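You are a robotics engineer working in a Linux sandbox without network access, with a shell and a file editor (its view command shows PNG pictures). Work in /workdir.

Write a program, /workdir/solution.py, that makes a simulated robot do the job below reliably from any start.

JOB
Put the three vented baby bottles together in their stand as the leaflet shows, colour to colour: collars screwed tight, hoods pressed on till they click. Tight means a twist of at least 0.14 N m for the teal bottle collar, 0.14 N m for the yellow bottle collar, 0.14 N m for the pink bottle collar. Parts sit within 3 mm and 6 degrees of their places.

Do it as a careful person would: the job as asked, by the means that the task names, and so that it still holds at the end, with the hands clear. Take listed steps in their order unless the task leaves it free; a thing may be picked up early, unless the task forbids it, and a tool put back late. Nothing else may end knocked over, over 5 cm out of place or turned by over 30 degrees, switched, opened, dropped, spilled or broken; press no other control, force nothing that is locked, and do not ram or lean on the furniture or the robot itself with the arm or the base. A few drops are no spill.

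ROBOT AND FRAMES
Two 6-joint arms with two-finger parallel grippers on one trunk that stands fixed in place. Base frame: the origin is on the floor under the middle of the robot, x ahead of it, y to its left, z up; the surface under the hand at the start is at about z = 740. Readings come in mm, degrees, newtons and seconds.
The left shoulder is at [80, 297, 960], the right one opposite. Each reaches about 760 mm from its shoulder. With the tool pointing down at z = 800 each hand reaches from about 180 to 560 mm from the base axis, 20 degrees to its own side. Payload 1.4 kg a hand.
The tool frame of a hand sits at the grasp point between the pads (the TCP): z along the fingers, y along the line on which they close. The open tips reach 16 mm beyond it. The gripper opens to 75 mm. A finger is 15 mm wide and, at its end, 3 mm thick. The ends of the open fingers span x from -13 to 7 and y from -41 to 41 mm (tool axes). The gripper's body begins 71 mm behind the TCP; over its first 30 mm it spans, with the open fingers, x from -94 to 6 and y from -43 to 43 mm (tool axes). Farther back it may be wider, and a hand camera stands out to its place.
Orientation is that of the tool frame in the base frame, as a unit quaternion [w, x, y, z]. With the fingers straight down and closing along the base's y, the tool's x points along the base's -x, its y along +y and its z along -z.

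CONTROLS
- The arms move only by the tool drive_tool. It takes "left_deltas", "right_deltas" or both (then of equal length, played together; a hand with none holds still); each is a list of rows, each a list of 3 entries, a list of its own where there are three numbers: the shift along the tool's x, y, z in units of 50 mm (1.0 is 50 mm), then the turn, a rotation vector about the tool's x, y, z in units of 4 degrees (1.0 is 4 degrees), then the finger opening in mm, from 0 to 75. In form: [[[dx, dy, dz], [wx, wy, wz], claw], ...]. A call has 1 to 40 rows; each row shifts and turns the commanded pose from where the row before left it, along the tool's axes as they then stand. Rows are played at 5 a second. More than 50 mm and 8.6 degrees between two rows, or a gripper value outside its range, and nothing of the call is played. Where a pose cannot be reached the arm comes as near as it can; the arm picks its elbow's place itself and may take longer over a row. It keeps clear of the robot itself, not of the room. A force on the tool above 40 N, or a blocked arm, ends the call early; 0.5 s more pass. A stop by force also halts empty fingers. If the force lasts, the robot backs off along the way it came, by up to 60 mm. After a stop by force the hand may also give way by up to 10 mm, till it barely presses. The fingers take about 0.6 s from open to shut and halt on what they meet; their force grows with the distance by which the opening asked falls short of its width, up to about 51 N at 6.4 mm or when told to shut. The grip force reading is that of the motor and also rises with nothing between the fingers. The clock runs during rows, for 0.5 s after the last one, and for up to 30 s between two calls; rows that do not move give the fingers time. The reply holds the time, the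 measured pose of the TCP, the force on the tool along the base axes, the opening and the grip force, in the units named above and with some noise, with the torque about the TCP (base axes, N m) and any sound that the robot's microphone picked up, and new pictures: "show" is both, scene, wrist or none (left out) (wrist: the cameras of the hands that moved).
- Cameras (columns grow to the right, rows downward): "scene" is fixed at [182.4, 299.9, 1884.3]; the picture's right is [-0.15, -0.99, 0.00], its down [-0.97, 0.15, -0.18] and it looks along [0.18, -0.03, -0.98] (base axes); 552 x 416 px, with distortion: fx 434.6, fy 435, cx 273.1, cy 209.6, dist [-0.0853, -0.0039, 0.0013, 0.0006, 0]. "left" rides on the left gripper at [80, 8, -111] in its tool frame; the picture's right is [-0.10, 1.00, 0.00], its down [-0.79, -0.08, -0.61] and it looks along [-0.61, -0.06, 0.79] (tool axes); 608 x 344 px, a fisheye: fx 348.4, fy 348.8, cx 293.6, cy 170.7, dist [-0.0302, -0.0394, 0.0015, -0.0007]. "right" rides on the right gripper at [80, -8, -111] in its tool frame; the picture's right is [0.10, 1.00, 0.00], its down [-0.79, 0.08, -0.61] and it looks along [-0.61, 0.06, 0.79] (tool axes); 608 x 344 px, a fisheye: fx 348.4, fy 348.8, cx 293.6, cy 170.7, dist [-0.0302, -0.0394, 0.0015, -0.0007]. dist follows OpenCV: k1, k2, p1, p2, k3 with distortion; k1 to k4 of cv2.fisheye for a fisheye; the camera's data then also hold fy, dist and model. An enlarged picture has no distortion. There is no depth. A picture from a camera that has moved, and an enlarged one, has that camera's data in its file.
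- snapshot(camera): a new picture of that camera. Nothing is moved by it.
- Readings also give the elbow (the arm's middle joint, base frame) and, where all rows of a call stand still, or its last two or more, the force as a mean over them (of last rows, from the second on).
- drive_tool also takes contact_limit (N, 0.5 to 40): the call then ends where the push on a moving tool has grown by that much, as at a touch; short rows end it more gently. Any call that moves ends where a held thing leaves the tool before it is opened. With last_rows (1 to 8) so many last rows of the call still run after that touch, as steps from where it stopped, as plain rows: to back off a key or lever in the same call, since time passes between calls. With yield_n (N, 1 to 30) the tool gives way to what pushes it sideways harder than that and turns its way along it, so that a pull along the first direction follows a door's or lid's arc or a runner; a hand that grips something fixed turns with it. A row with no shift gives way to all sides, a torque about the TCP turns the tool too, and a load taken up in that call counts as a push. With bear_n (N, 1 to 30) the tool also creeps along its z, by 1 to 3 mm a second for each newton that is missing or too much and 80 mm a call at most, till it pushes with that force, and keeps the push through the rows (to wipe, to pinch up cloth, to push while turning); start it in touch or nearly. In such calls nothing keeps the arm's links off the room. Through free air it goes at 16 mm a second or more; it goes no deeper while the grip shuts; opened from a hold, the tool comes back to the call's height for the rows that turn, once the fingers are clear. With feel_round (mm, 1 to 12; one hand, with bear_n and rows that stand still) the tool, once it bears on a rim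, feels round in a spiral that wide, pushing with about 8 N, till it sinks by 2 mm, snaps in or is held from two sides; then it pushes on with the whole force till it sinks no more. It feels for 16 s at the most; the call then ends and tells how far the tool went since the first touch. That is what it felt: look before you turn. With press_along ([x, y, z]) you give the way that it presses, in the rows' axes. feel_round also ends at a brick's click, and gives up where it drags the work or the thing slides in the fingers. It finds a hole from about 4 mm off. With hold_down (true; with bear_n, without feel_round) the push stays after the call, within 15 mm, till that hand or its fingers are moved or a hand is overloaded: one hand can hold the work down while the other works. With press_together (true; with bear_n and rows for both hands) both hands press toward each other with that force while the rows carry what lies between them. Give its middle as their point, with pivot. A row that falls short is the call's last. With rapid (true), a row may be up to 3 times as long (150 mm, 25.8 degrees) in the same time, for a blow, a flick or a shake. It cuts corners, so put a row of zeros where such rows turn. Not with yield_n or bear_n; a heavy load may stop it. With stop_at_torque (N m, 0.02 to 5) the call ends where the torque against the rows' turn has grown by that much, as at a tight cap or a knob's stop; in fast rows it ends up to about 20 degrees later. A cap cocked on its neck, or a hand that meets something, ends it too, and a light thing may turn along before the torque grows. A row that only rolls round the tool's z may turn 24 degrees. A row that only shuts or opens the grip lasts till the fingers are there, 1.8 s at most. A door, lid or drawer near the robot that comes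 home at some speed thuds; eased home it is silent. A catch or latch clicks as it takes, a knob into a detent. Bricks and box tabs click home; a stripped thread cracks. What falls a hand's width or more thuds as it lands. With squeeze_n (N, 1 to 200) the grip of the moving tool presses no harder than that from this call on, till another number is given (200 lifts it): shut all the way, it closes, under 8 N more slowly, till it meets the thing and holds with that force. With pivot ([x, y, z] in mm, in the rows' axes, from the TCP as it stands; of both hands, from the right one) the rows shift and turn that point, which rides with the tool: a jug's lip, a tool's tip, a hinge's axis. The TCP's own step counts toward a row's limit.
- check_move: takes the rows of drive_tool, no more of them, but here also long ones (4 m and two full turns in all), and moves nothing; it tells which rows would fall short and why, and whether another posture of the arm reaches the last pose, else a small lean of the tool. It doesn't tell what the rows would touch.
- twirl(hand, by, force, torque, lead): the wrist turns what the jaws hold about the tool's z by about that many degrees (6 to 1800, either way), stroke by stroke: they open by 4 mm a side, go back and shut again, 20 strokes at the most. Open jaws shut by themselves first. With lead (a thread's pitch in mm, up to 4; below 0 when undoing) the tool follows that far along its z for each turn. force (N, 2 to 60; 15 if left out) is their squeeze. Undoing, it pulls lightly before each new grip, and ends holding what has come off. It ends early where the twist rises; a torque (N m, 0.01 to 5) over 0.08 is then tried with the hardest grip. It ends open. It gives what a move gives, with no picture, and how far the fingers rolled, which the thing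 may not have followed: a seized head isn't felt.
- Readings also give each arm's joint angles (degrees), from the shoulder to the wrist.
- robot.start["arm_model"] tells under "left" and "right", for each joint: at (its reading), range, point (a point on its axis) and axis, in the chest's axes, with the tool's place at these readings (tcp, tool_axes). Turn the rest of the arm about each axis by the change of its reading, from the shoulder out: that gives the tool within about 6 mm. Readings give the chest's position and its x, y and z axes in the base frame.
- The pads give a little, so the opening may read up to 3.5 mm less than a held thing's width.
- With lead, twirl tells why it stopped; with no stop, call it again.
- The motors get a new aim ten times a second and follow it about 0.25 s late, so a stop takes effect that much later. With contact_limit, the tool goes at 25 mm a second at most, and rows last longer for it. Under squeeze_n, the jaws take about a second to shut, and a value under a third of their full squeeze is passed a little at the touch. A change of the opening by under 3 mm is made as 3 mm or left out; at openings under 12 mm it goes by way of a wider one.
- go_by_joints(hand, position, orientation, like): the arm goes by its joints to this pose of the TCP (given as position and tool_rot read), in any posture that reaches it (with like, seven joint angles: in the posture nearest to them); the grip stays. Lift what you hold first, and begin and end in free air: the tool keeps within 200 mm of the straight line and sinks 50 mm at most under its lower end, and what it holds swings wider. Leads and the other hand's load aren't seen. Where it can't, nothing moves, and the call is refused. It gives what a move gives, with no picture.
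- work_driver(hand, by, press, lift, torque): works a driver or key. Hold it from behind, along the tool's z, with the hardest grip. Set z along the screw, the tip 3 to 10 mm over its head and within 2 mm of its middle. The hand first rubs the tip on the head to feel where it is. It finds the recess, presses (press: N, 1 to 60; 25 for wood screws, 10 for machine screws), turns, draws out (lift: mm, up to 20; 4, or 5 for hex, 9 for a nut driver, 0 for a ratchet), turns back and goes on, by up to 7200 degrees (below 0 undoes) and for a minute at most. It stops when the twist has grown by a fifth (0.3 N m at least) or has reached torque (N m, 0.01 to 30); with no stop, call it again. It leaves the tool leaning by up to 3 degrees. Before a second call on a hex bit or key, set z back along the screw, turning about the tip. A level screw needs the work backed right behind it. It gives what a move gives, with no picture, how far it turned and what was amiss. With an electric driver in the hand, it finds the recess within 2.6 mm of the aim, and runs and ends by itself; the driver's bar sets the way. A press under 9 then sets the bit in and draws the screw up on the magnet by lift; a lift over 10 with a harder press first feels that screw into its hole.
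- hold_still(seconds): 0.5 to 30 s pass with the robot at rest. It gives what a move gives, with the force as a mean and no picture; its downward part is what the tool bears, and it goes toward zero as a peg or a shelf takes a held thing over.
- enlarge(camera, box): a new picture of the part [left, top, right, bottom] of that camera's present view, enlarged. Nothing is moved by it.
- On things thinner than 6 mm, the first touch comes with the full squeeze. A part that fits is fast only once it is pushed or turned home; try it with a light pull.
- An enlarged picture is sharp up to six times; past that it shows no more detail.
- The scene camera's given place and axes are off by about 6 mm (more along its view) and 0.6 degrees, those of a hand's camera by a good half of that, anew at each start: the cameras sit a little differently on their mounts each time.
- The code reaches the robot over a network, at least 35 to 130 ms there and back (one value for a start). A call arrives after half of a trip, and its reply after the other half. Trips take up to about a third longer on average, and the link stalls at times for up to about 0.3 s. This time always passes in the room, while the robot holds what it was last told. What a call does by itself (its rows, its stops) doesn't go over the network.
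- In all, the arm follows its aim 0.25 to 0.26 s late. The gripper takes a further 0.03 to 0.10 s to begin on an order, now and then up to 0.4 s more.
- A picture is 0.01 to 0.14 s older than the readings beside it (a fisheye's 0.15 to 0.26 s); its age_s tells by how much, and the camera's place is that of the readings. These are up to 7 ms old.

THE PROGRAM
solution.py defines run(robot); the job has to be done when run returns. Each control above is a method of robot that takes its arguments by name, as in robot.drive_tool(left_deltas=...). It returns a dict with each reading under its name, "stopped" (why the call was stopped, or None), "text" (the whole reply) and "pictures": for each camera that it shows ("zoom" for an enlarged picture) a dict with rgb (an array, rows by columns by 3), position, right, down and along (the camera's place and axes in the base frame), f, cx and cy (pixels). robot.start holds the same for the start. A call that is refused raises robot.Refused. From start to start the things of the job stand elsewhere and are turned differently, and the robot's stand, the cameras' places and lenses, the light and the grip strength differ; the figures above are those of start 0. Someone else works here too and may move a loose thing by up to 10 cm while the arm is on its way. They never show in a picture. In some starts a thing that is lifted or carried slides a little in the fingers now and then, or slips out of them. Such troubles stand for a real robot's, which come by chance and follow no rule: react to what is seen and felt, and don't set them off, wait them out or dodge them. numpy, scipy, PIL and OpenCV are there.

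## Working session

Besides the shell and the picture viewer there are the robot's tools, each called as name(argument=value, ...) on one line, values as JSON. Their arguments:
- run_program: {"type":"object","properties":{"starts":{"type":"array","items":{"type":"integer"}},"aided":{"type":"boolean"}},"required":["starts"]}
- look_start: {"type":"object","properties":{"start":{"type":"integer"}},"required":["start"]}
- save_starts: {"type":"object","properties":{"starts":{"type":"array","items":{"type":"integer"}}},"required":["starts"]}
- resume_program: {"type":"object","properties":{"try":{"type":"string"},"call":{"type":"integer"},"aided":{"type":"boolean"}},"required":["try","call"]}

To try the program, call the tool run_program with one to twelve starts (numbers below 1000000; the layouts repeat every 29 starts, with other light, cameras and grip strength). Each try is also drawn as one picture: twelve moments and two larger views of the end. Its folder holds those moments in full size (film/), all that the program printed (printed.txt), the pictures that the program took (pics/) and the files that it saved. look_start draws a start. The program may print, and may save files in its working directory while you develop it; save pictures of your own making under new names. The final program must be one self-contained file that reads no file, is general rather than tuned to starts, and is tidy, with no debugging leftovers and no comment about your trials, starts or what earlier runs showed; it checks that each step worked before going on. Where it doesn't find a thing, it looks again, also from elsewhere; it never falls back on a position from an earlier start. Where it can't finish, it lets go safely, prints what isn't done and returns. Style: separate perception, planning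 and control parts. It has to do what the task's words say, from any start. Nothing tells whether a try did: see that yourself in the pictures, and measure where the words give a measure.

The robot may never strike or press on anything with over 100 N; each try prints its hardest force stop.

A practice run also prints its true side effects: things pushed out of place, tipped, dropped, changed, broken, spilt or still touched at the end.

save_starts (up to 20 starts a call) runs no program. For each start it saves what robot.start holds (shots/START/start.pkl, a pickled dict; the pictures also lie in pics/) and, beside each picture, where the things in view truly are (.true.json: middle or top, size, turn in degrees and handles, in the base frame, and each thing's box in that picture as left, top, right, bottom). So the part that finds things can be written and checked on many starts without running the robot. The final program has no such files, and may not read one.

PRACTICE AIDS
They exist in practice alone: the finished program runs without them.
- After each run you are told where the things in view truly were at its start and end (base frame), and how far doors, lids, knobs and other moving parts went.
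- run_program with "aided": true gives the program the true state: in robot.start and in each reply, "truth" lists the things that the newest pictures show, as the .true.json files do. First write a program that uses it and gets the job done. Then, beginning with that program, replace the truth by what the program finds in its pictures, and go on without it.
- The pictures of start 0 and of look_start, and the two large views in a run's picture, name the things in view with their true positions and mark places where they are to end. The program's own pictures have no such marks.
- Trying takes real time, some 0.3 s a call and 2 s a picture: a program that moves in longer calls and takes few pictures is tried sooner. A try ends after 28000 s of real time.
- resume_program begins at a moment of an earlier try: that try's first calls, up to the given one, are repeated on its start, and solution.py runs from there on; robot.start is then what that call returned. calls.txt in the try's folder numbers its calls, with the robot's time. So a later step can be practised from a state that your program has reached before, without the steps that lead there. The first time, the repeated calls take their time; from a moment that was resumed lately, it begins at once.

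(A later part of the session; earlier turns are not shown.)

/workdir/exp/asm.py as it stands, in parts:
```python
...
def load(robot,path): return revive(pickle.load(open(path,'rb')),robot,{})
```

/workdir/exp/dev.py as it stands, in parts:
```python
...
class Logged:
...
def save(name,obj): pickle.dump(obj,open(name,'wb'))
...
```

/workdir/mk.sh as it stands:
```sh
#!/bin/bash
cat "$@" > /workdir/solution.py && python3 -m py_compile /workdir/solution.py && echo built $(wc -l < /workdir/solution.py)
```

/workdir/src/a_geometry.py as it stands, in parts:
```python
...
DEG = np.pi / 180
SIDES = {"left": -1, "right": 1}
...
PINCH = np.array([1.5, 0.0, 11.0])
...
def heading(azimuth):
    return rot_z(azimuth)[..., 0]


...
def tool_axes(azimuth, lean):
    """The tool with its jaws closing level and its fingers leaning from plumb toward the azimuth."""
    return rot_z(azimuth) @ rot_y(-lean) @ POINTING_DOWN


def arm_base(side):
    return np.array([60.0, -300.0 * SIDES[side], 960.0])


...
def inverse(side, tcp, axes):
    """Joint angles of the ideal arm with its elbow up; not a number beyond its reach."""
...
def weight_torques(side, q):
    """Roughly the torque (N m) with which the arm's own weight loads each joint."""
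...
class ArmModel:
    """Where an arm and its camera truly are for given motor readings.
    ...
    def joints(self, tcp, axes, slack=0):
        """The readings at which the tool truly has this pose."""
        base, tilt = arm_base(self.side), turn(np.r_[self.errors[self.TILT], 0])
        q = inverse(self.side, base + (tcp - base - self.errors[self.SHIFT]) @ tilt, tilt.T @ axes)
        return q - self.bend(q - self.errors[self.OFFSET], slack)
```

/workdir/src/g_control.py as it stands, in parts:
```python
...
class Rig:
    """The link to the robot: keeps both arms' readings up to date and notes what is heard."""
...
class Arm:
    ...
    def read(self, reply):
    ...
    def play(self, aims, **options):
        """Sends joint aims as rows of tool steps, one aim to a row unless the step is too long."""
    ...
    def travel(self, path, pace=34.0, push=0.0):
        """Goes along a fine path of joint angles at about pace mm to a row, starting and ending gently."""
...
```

```bash
cd /workdir && cat > exp/e13.py <<'E'
class Setback(Exception): pass
def run(robot):
    robot=Logged(robot); rig=Rig(robot,{s:ArmModel(s) for s in SIDES}); rng=np.random.default_rng(1); f=open('l.txt','w')
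    park=dict(left=np.array([60,-35,130,70,0,0])*DEG,right=np.array([-15,-35,130,70,0,0])*DEG)
    for A in rig.arms.values(): A.travel(np.linspace(A.q,park[A.side],9))
    A=rig.arms['left']; E=np.eye(6)
    for r,lean in ((380,15),(540,35)):
        R=tool_axes(-.3,lean*DEG); p=arm_base('left')+heading(-.3)*r; p[2]=900
        A.travel(np.linspace(A.q,A.model.joints(p-R@PINCH,R),9)); A.bias[:]=0; A.more_friction[:]=0
        for j in (3,1,2):
            q0=A.q.copy(); base=q0+A.SAG; A.play([base]*2)
            print('pose',r,'joint',j+1,file=f)
            for name,prof in (('one',[-3.2,-3.2,-3.2,2.0,2.0,2.0,2.0,0.5]),('ramp',[-3.2,-3.2,-3.2,1.0,1.4,1.7,2.0,2.0,2.0,0.5])):
                res=[]
                for k in range(8):
                    A.play([base+E[j]*(x+0.08*k)*DEG for x in prof]); res.append((A.q-q0)/DEG)
                res=np.array(res); res[:,j]-=0.08*np.arange(8); print(name,res[:,j],'others',[np.ptp(res[:,i]).round(2) for i in (1,2,3) if i!=j],file=f,flush=True)
E
./mk.sh src/a_geometry.py src/g_control.py exp/dev.py exp/e13.py
```

```text
built 388
```

run_program(starts=[0,6])

```text
start 0: the program ran to its end; ended at 248 s after 106 calls; force stops 0; side effects: none; picture: runs/026_start0/film.png
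truly, at the start (base frame, mm): bottle stand middle [444.0, 245.0, 756.0], turned 85.0 degrees; teal vented bottle middle [423.0, 639.0, 794.0], turned 60.0 degrees; vent tube middle [626.0, 656.0, 783.0], turned 173.0 degrees; latex teat middle [300.0, 27.0, 760.0], turned 37.0 degrees; yellow vented bottle middle [299.0, 465.0, 794.0], turned 74.0 degrees; vent tube middle [582.0, 455.0, 783.0], turned 102.0 degrees; latex teat middle [329.0, 170.0, 760.0], turned -167.0 degrees; pink vented bottle middle [424.0, 497.0, 794.0], turned -78.0 degrees; vent tube middle [335.0, 330.0, 783.0], turned -121.0 degrees; latex teat middle [255.0, 128.0, 760.0], turned 61.0 degrees; teal bottle collar middle [252.0, -136.0, 750.0], turned -161.0 degrees; teal teat hood middle [594.0, 290.0, 762.0], turned -146.0 degrees; yellow bottle collar middle [385.0, 6.0, 750.0], turned -10.0 degrees; yellow teat hood middle [650.0, 23.0, 762.0], turned 76.0 degrees; pink bottle collar middle [436.0, -94.0, 750.0], turned -128.0 degrees; pink teat hood middle [570.0, 56.0, 762.0], turned -10.0 degrees
truly, at the end (base frame, mm): bottle stand middle [444.0, 245.0, 756.0], turned 85.0 degrees; teal vented bottle middle [423.0, 639.0, 794.0], turned 60.0 degrees; vent tube middle [626.0, 656.0, 783.0], turned 173.0 degrees; latex teat middle [300.0, 27.0, 760.0], turned 37.0 degrees; yellow vented bottle middle [299.0, 465.0, 794.0], turned 74.0 degrees; vent tube middle [582.0, 455.0, 783.0], turned 102.0 degrees; latex teat middle [329.0, 170.0, 760.0], turned -167.0 degrees; pink vented bottle middle [424.0, 497.0, 794.0], turned -78.0 degrees; vent tube middle [335.0, 330.0, 783.0], turned -121.0 degrees; latex teat middle [255.0, 128.0, 760.0], turned 61.0 degrees; teal bottle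 collar middle [252.0, -136.0, 750.0], turned -161.0 degrees; teal teat hood middle [594.0, 290.0, 762.0], turned -146.0 degrees; yellow bottle collar middle [385.0, 6.0, 750.0], turned -10.0 degrees; yellow teat hood middle [650.0, 23.0, 762.0], turned 76.0 degrees; pink bottle collar middle [436.0, -94.0, 750.0], turned -128.0 degrees; pink teat hood middle [570.0, 56.0, 762.0], turned -10.0 degrees

start 6: the program ran to its end; ended at 246 s after 106 calls; force stops 0; side effects: none; picture: runs/026_start6/film.png
truly, at the start (base frame, mm): bottle stand middle [334.0, 43.0, 756.0], turned -96.0 degrees; teal vented bottle middle [318.0, 252.0, 794.0], turned 128.0 degrees; vent tube middle [557.0, 259.0, 783.0], turned -14.0 degrees; latex teat middle [318.0, -253.0, 760.0], turned -5.0 degrees; yellow vented bottle middle [332.0, 352.0, 794.0], turned 96.0 degrees; vent tube middle [375.0, 474.0, 783.0], turned -129.0 degrees; latex teat middle [525.0, -222.0, 760.0], turned 70.0 degrees; pink vented bottle middle [460.0, 233.0, 794.0], turned -101.0 degrees; vent tube middle [618.0, 408.0, 783.0], turned -70.0 degrees; latex teat middle [748.0, -180.0, 760.0], turned -108.0 degrees; teal bottle collar middle [526.0, -84.0, 750.0], turned -22.0 degrees; teal teat hood middle [296.0, -189.0, 762.0], turned -95.0 degrees; yellow bottle collar middle [647.0, -135.0, 750.0], turned 162.0 degrees; yellow teat hood middle [472.0, 37.0, 762.0], turned 179.0 degrees; pink bottle collar middle [425.0, -164.0, 750.0], turned 173.0 degrees; pink teat hood middle [431.0, -292.0, 762.0], turned 166.0 degrees
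truly, at the end (base frame, mm): bottle stand middle [334.0, 43.0, 756.0], turned -96.0 degrees; teal vented bottle middle [318.0, 252.0, 794.0], turned 128.0 degrees; vent tube middle [557.0, 259.0, 783.0], turned -14.0 degrees; latex teat middle [318.0, -253.0, 760.0], turned -5.0 degrees; yellow vented bottle middle [332.0, 352.0, 794.0], turned 96.0 degrees; vent tube middle [375.0, 474.0, 783.0], turned -129.0 degrees; latex teat middle [525.0, -222.0, 760.0], turned 70.0 degrees; pink vented bottle middle [460.0, 233.0, 794.0], turned -101.0 degrees; vent tube middle [618.0, 408.0, 783.0], turned -70.0 degrees; latex teat middle [748.0, -180.0, 760.0], turned -108.0 degrees; teal bottle collar middle [526.0, -84.0, 750.0], turned -22.0 degrees; teal teat hood middle [296.0, -189.0, 762.0], turned -95.0 degrees; yellow bottle collar middle [647.0, -135.0, 750.0], turned 162.0 degrees; yellow teat hood middle [472.0, 37.0, 762.0], turned 179.0 degrees; pink bottle collar middle [425.0, -164.0, 750.0], turned 173.0 degrees; pink teat hood middle [431.0, -292.0, 762.0], turned 166.0 degrees
```

```bash
cd /workdir && cat runs/026_start0/l.txt runs/026_start6/l.txt | sed 's/  */ /g; s/np.float64//g'
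```

```text
pose 380 joint 4
one [0.68 0.79 0.81 0.44 0.67 0.29 0.91 0.73] others [(0.03), (0.08)]
ramp [0.78 0.61 0.63 0.35 0.66 0.49 0.3 0.42] others [(0.03), (0.03)]
pose 380 joint 2
one [0.5 0.63 1.1 0.55 0.56 0.99 0.89 0.91] others [(0.03), (0.02)]
ramp [0.46 0.68 0.33 0.55 0.44 0.67 0.48 0.44] others [(0.03), (0.08)]
pose 380 joint 3
one [1.19 1.5 1.37 1.56 0.37 0.71 0.92 1.25] others [(0.07), (0.19)]
ramp [0.72 0.99 0.95 0.66 0.98 0.85 0.9 0.84] others [(0.08), (0.09)]
pose 540 joint 4
one [0.59 0.72 0.75 0.88 0.99 1.21 0.52 0.93] others [(0.03), (0.1)]
ramp [0.59 0.23 0.16 0.17 0.38 0.6 0.24 0.05] others [(0.02), (0.03)]
pose 540 joint 2
one [ 0.35 0.73 0.61 -0.12 0.55 0.18 1.29 0.04] others [(0.12), (0.02)]
ramp [ 0.19 0.1 -0.09 0.17 0.48 -0.11 0. 0.15] others [(0.11), (0.11)]
pose 540 joint 3
one [1.2 2. 2.03 1.73 1.36 1.57 2.21 1.48] others [(0.05), (0.33)]
ramp [1.66 1.71 2.02 1.81 2.33 1.98 2.21 2.58] others [(0.05), (0.13)]
pose 380 joint 4
one [1.21 0.93 0.95 0.96 0.39 0.61 0.71 0.94] others [(0.03), (0.04)]
ramp [0.4 0.22 0.57 0.86 0.29 0.33 0.43 0.36] others [(0.06), (0.07)]
pose 380 joint 2
one [0.45 0.11 0.23 0.33 0.76 0.48 0.21 0.53] others [(0.03), (0.11)]
ramp [0.3 0.71 0.41 0.65 0.74 0.36 0.73 0.73] others [(0.11), (0.11)]
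pose 380 joint 3
one [1.37 1.4 1.03 0.26 1.37 1.37 1.02 1.31] others [(0.08), (0.11)]
ramp [1.19 1.1 1.33 1.24 1.64 1.46 1.29 1.91] others [(0.04), (0.01)]
pose 540 joint 4
one [0.79 0.61 0.24 0.47 1.08 0.5 1.21 0.93] others [(0.03), (0.12)]
ramp [0.5 0.52 0.13 0.66 0.39 0.59 0.12 0.35] others [(0.07), (0.13)]
pose 540 joint 2
one [-0.63 -0.48 -0.8 -1.04 -0.35 0.04 -0.49 0.13] others [(0.14), (0.12)]
ramp [-0.26 -0.33 -0.25 -0.02 -0.11 -0.21 -0.4 -0.39] others [(0.09), (0.03)]
pose 540 joint 3
one [2.01 2.24 1.96 1.59 1.11 1.43 1.45 2.36] others [(0.05), (0.2)]
ramp [1.99 1.62 2.05 1.95 2.32 1.82 2.16 1.87] others [(0.08), (0.29)]
```

```bash
cd /workdir && cat > exp/e14.py <<'E'
class Setback(Exception): pass
def run(robot):
    robot=Logged(robot); rig=Rig(robot,{s:ArmModel(s) for s in SIDES}); rng=np.random.default_rng(1); out=[]
    park=dict(left=np.array([60,-35,130,70,0,0])*DEG,right=np.array([-15,-35,130,70,0,0])*DEG)
    for A in rig.arms.values(): A.travel(np.linspace(A.q,park[A.side],9))
    for A in rig.arms.values():
        for r,lean in ((250,0),(330,30),(400,10),(470,20),(520,50),(560,35),(620,48)):
            az=0.3*SIDES[A.side]; R=tool_axes(az,lean*DEG); p=arm_base(A.side)+heading(az)*r; p[2]=960
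            q0=A.model.joints(p-R@PINCH,R); A.bias[:]=0; A.more_friction[:]=0; A.travel(np.linspace(A.q,q0,9))
            for k in range(4):
                w=np.array([1,1,-1,1,1,1])*(-1)**k*np.array([1,1,(-1)**(k//2),1,1,1])
                start=inverse(A.side,*A.aim); aims=[q0+w*x*DEG for x in (-2.5,-2.5,-0.5,0.5,1.1,1.6,2.0,2.3,2.5,2.5,2.5,1.8)]
                A.play(aims); out.append((A.side,A.q.copy(),w,(q0+w*2.5*DEG-A.q)/DEG))
        A.travel(np.linspace(A.q,park[A.side],9))
    save('fr.pkl',out)
E
./mk.sh src/a_geometry.py src/g_control.py exp/dev.py exp/e14.py
```

```text
built 386
```

run_program(starts=[0,6,3,12])

```text
start 0: the program ran to its end; ended at 220 s after 74 calls; force stops 0; side effects: none; picture: runs/027_start0/film.png
truly, at the start (base frame, mm): bottle stand middle [444.0, 245.0, 756.0], turned 85.0 degrees; teal vented bottle middle [423.0, 639.0, 794.0], turned 60.0 degrees; vent tube middle [626.0, 656.0, 783.0], turned 173.0 degrees; latex teat middle [300.0, 27.0, 760.0], turned 37.0 degrees; yellow vented bottle middle [299.0, 465.0, 794.0], turned 74.0 degrees; vent tube middle [582.0, 455.0, 783.0], turned 102.0 degrees; latex teat middle [329.0, 170.0, 760.0], turned -167.0 degrees; pink vented bottle middle [424.0, 497.0, 794.0], turned -78.0 degrees; vent tube middle [335.0, 330.0, 783.0], turned -121.0 degrees; latex teat middle [255.0, 128.0, 760.0], turned 61.0 degrees; teal bottle collar middle [252.0, -136.0, 750.0], turned -161.0 degrees; teal teat hood middle [594.0, 290.0, 762.0], turned -146.0 degrees; yellow bottle collar middle [385.0, 6.0, 750.0], turned -10.0 degrees; yellow teat hood middle [650.0, 23.0, 762.0], turned 76.0 degrees; pink bottle collar middle [436.0, -94.0, 750.0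], turned -128.0 degrees; pink teat hood middle [570.0, 56.0, 762.0], turned -10.0 degrees
truly, at the end (base frame, mm): bottle stand middle [444.0, 245.0, 756.0], turned 85.0 degrees; teal vented bottle middle [423.0, 639.0, 794.0], turned 60.0 degrees; vent tube middle [626.0, 656.0, 783.0], turned 173.0 degrees; latex teat middle [300.0, 27.0, 760.0], turned 37.0 degrees; yellow vented bottle middle [299.0, 465.0, 794.0], turned 74.0 degrees; vent tube middle [582.0, 455.0, 783.0], turned 102.0 degrees; latex teat middle [329.0, 170.0, 760.0], turned -167.0 degrees; pink vented bottle middle [424.0, 497.0, 794.0], turned -78.0 degrees; vent tube middle [335.0, 330.0, 783.0], turned -121.0 degrees; latex teat middle [255.0, 128.0, 760.0], turned 61.0 degrees; teal bottle collar middle [252.0, -136.0, 750.0], turned -161.0 degrees; teal teat hood middle [594.0, 290.0, 762.0], turned -146.0 degrees; yellow bottle collar middle [385.0, 6.0, 750.0], turned -10.0 degrees; yellow teat hood middle [650.0, 23.0, 762.0], turned 76.0 degrees; pink bottle collar middle [436.0, -94.0, 750.0], turned -128.0 degrees; pink teat hood middle [570.0, 56.0, 762.0], turned -10.0 degrees

start 6: the program ran to its end; ended at 217 s after 74 calls; force stops 0; side effects: none; picture: runs/027_start6/film.png
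truly, at the start (base frame, mm): bottle stand middle [334.0, 43.0, 756.0], turned -96.0 degrees; teal vented bottle middle [318.0, 252.0, 794.0], turned 128.0 degrees; vent tube middle [557.0, 259.0, 783.0], turned -14.0 degrees; latex teat middle [318.0, -253.0, 760.0], turned -5.0 degrees; yellow vented bottle middle [332.0, 352.0, 794.0], turned 96.0 degrees; vent tube middle [375.0, 474.0, 783.0], turned -129.0 degrees; latex teat middle [525.0, -222.0, 760.0], turned 70.0 degrees; pink vented bottle middle [460.0, 233.0, 794.0], turned -101.0 degrees; vent tube middle [618.0, 408.0, 783.0], turned -70.0 degrees; latex teat middle [748.0, -180.0, 760.0], turned -108.0 degrees; teal bottle collar middle [526.0, -84.0, 750.0], turned -22.0 degrees; teal teat hood middle [296.0, -189.0, 762.0], turned -95.0 degrees; yellow bottle collar middle [647.0, -135.0, 750.0], turned 162.0 degrees; yellow teat hood middle [472.0, 37.0, 762.0], turned 179.0 degrees; pink bottle collar middle [425.0, -164.0, 750.0], turned 173.0 degrees; pink teat hood middle [431.0, -292.0, 762.0], turned 166.0 degrees
truly, at the end (base frame, mm): bottle stand middle [334.0, 43.0, 756.0], turned -96.0 degrees; teal vented bottle middle [318.0, 252.0, 794.0], turned 128.0 degrees; vent tube middle [557.0, 259.0, 783.0], turned -14.0 degrees; latex teat middle [318.0, -253.0, 760.0], turned -5.0 degrees; yellow vented bottle middle [332.0, 352.0, 794.0], turned 96.0 degrees; vent tube middle [375.0, 474.0, 783.0], turned -129.0 degrees; latex teat middle [525.0, -222.0, 760.0], turned 70.0 degrees; pink vented bottle middle [460.0, 233.0, 794.0], turned -101.0 degrees; vent tube middle [618.0, 408.0, 783.0], turned -70.0 degrees; latex teat middle [748.0, -180.0, 760.0], turned -108.0 degrees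; teal bottle collar middle [526.0, -84.0, 750.0], turned -22.0 degrees; teal teat hood middle [296.0, -189.0, 762.0], turned -95.0 degrees; yellow bottle collar middle [647.0, -135.0, 750.0], turned 162.0 degrees; yellow teat hood middle [472.0, 37.0, 762.0], turned 179.0 degrees; pink bottle collar middle [425.0, -164.0, 750.0], turned 173.0 degrees; pink teat hood middle [431.0, -292.0, 762.0], turned 166.0 degrees

start 3: the program ran to its end; ended at 222 s after 74 calls; force stops 0; side effects: none; picture: runs/027_start3/film.png
truly, at the start (base frame, mm): bottle stand middle [526.0, 250.0, 756.0], turned 7.0 degrees; teal vented bottle middle [405.0, 580.0, 794.0], turned 39.0 degrees; vent tube middle [664.0, 530.0, 783.0], turned 73.0 degrees; latex teat middle [299.0, 253.0, 760.0], turned -137.0 degrees; yellow vented bottle middle [371.0, 368.0, 794.0], turned -172.0 degrees; vent tube middle [347.0, 499.0, 783.0], turned 93.0 degrees; latex teat middle [397.0, -17.0, 760.0], turned -46.0 degrees; pink vented bottle middle [441.0, 490.0, 794.0], turned -77.0 degrees; vent tube middle [620.0, 595.0, 783.0], turned -148.0 degrees; latex teat middle [467.0, 105.0, 760.0], turned 67.0 degrees; teal bottle collar middle [677.0, -173.0, 750.0], turned 3.0 degrees; teal teat hood middle [591.0, 21.0, 762.0], turned 137.0 degrees; yellow bottle collar middle [377.0, 89.0, 750.0], turned 53.0 degrees; yellow teat hood middle [594.0, -224.0, 762.0], turned 42.0 degrees; pink bottle collar middle [654.0, 126.0, 750.0], turned -163.0 degrees; pink teat hood middle [488.0, -187.0, 762.0], turned 136.0 degrees
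truly, at the end (base frame, mm): bottle stand middle [526.0, 250.0, 756.0], turned 7.0 degrees; teal vented bottle middle [405.0, 580.0, 794.0], turned 39.0 degrees; vent tube middle [664.0, 530.0, 783.0], turned 73.0 degrees; latex teat middle [299.0, 253.0, 760.0], turned -137.0 degrees; yellow vented bottle middle [371.0, 368.0, 794.0], turned -172.0 degrees; vent tube middle [347.0, 499.0, 783.0], turned 93.0 degrees; latex teat middle [397.0, -17.0, 760.0], turned -46.0 degrees; pink vented bottle middle [441.0, 490.0, 794.0], turned -77.0 degrees; vent tube middle [620.0, 595.0, 783.0], turned -148.0 degrees; latex teat middle [467.0, 105.0, 760.0], turned 67.0 degrees; teal bottle collar middle [677.0, -173.0, 750.0], turned 3.0 degrees; teal teat hood middle [591.0, 21.0, 762.0], turned 137.0 degrees; yellow bottle collar middle [377.0, 89.0, 750.0], turned 53.0 degrees; yellow teat hood middle [594.0, -224.0, 762.0], turned 42.0 degrees; pink bottle collar middle [654.0, 126.0, 750.0], turned -163.0 degrees; pink teat hood middle [488.0, -187.0, 762.0], turned 136.0 degrees

start 12: the program ran to its end; ended at 219 s after 74 calls; force stops 0; side effects: none; picture: runs/027_start12/film.png
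truly, at the start (base frame, mm): bottle stand middle [360.0, 34.0, 756.0], turned -177.0 degrees; teal vented bottle middle [344.0, 199.0, 794.0], turned -146.0 degrees; vent tube middle [347.0, 519.0, 783.0], turned 118.0 degrees; latex teat middle [351.0, -292.0, 760.0], turned -161.0 degrees; yellow vented bottle middle [394.0, 435.0, 794.0], turned -116.0 degrees; vent tube middle [529.0, 510.0, 783.0], turned -34.0 degrees; latex teat middle [515.0, -285.0, 760.0], turned 100.0 degrees; pink vented bottle middle [558.0, 250.0, 794.0], turned 53.0 degrees; vent tube middle [362.0, 296.0, 783.0], turned -21.0 degrees; latex teat middle [367.0, -158.0, 760.0], turned 140.0 degrees; teal bottle collar middle [576.0, 123.0, 750.0], turned -27.0 degrees; teal teat hood middle [547.0, -17.0, 762.0], turned -110.0 degrees; yellow bottle collar middle [464.0, 197.0, 750.0], turned 102.0 degrees; yellow teat hood middle [479.0, -133.0, 762.0], turned 89.0 degrees; pink bottle collar middle [385.0, -75.0, 750.0], turned -97.0 degrees; pink teat hood middle [231.0, -192.0, 762.0], turned -9.0 degrees
truly, at the end (base frame, mm): bottle stand middle [360.0, 34.0, 756.0], turned -177.0 degrees; teal vented bottle middle [344.0, 199.0, 794.0], turned -146.0 degrees; vent tube middle [347.0, 519.0, 783.0], turned 118.0 degrees; latex teat middle [351.0, -292.0, 760.0], turned -161.0 degrees; yellow vented bottle middle [394.0, 435.0, 794.0], turned -116.0 degrees; vent tube middle [529.0, 510.0, 783.0], turned -34.0 degrees; latex teat middle [515.0, -285.0, 760.0], turned 100.0 degrees; pink vented bottle middle [558.0, 250.0, 794.0], turned 53.0 degrees; vent tube middle [362.0, 296.0, 783.0], turned -21.0 degrees; latex teat middle [367.0, -158.0, 760.0], turned 140.0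 degrees; teal bottle collar middle [576.0, 123.0, 750.0], turned -27.0 degrees; teal teat hood middle [547.0, -17.0, 762.0], turned -110.0 degrees; yellow bottle collar middle [464.0, 197.0, 750.0], turned 102.0 degrees; yellow teat hood middle [479.0, -133.0, 762.0], turned 89.0 degrees; pink bottle collar middle [385.0, -75.0, 750.0], turned -97.0 degrees; pink teat hood middle [231.0, -192.0, 762.0], turned -9.0 degrees
```

```bash
cd /workdir && cat > tmp/fr2.py <<'E'
exec(open('/workdir/src/a_geometry.py').read()); import pickle,glob
np.set_printoptions(precision=2,suppress=True,linewidth=200)
D={f:pickle.load(open(f,'rb')) for f in sorted(glob.glob('runs/027_start*/fr.pkl'))}
for j in range(6):
    rows=[];AA=[];bb=[]
    for f,d in D.items():
        for side in SIDES:
            q,w,l=(np.array([x[k] for x in d if x[0]==side]) for k in (1,2,3)); t=weight_torques(side,q)[:,j]
            A=np.c_[np.ones(len(q)),w[:,j],t,w[:,j]*abs(t)] if j in(1,2,3) else np.c_[np.ones(len(q)),w[:,j]]
            c=np.linalg.lstsq(A,l[:,j],rcond=None)[0]; rows.append(np.r_[(A@c*1).mean(),(l[:,j]*w[:,j]).mean(),(l[:,j]-A@c).std()]); AA.append(A); bb.append(l[:,j])
    A=np.vstack(AA);b=np.concatenate(bb);c=np.linalg.lstsq(A,b,rcond=None)[0]; rows=np.array(rows)
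    print('j',j+1,'pooled',c,'res',(b-A@c).std().round(2),'load',t.min().round(1),t.max().round(1),'\n  centre',rows[:,0],'\n  half',rows[:,1],'noise',rows[:,2].mean().round(2))
E
python3 tmp/fr2.py
```

```text
j 1 pooled [-0.07  0.65] res 0.1 load 0.0 0.0 
  centre [-0.06 -0.05 -0.07 -0.03 -0.11 -0.17 -0.   -0.09] 
  half [0.61 0.64 0.7  0.69 0.62 0.66 0.64 0.63] noise 0.08
j 2 pooled [-0.18  0.59 -0.02  0.12] res 0.18 load 5.1 12.8 
  centre [-0.44 -0.32 -0.26 -0.39 -0.27 -0.27 -0.22 -0.35] 
  half [1.6  1.74 1.71 1.76 1.64 1.77 1.72 1.62] noise 0.15
j 3 pooled [-0.07  0.98 -0.01 -0.  ] res 0.31 load 4.9 6.5 
  centre [ 0.   -0.26 -0.3   0.02 -0.22 -0.21 -0.2  -0.06] 
  half [1.04 0.89 1.05 0.96 0.89 1.02 0.97 1.03] noise 0.27
j 4 pooled [-0.01  1.14 -0.03  0.11] res 0.26 load -0.2 1.5 
  centre [-0.2   0.08  0.1  -0.14  0.03 -0.01 -0.07 -0.06] 
  half [1.31 1.05 1.09 1.17 1.42 1.44 1.21 1.1 ] noise 0.18
j 5 pooled [-0.03  1.09] res 0.16 load -0.0 0.0 
  centre [ 0.02 -0.08 -0.03  0.   -0.02 -0.11 -0.05  0.01] 
  half [1.06 1.08 0.91 1.2  1.04 1.3  1.03 1.12] noise 0.11
j 6 pooled [-0.07  0.94] res 0.13 load 0.0 0.0 
  centre [-0.05 -0.03 -0.08 -0.07 -0.09 -0.05 -0.05 -0.12] 
  half [0.99 1.02 1.03 0.91 0.86 0.84 0.95 0.89] noise 0.1
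```

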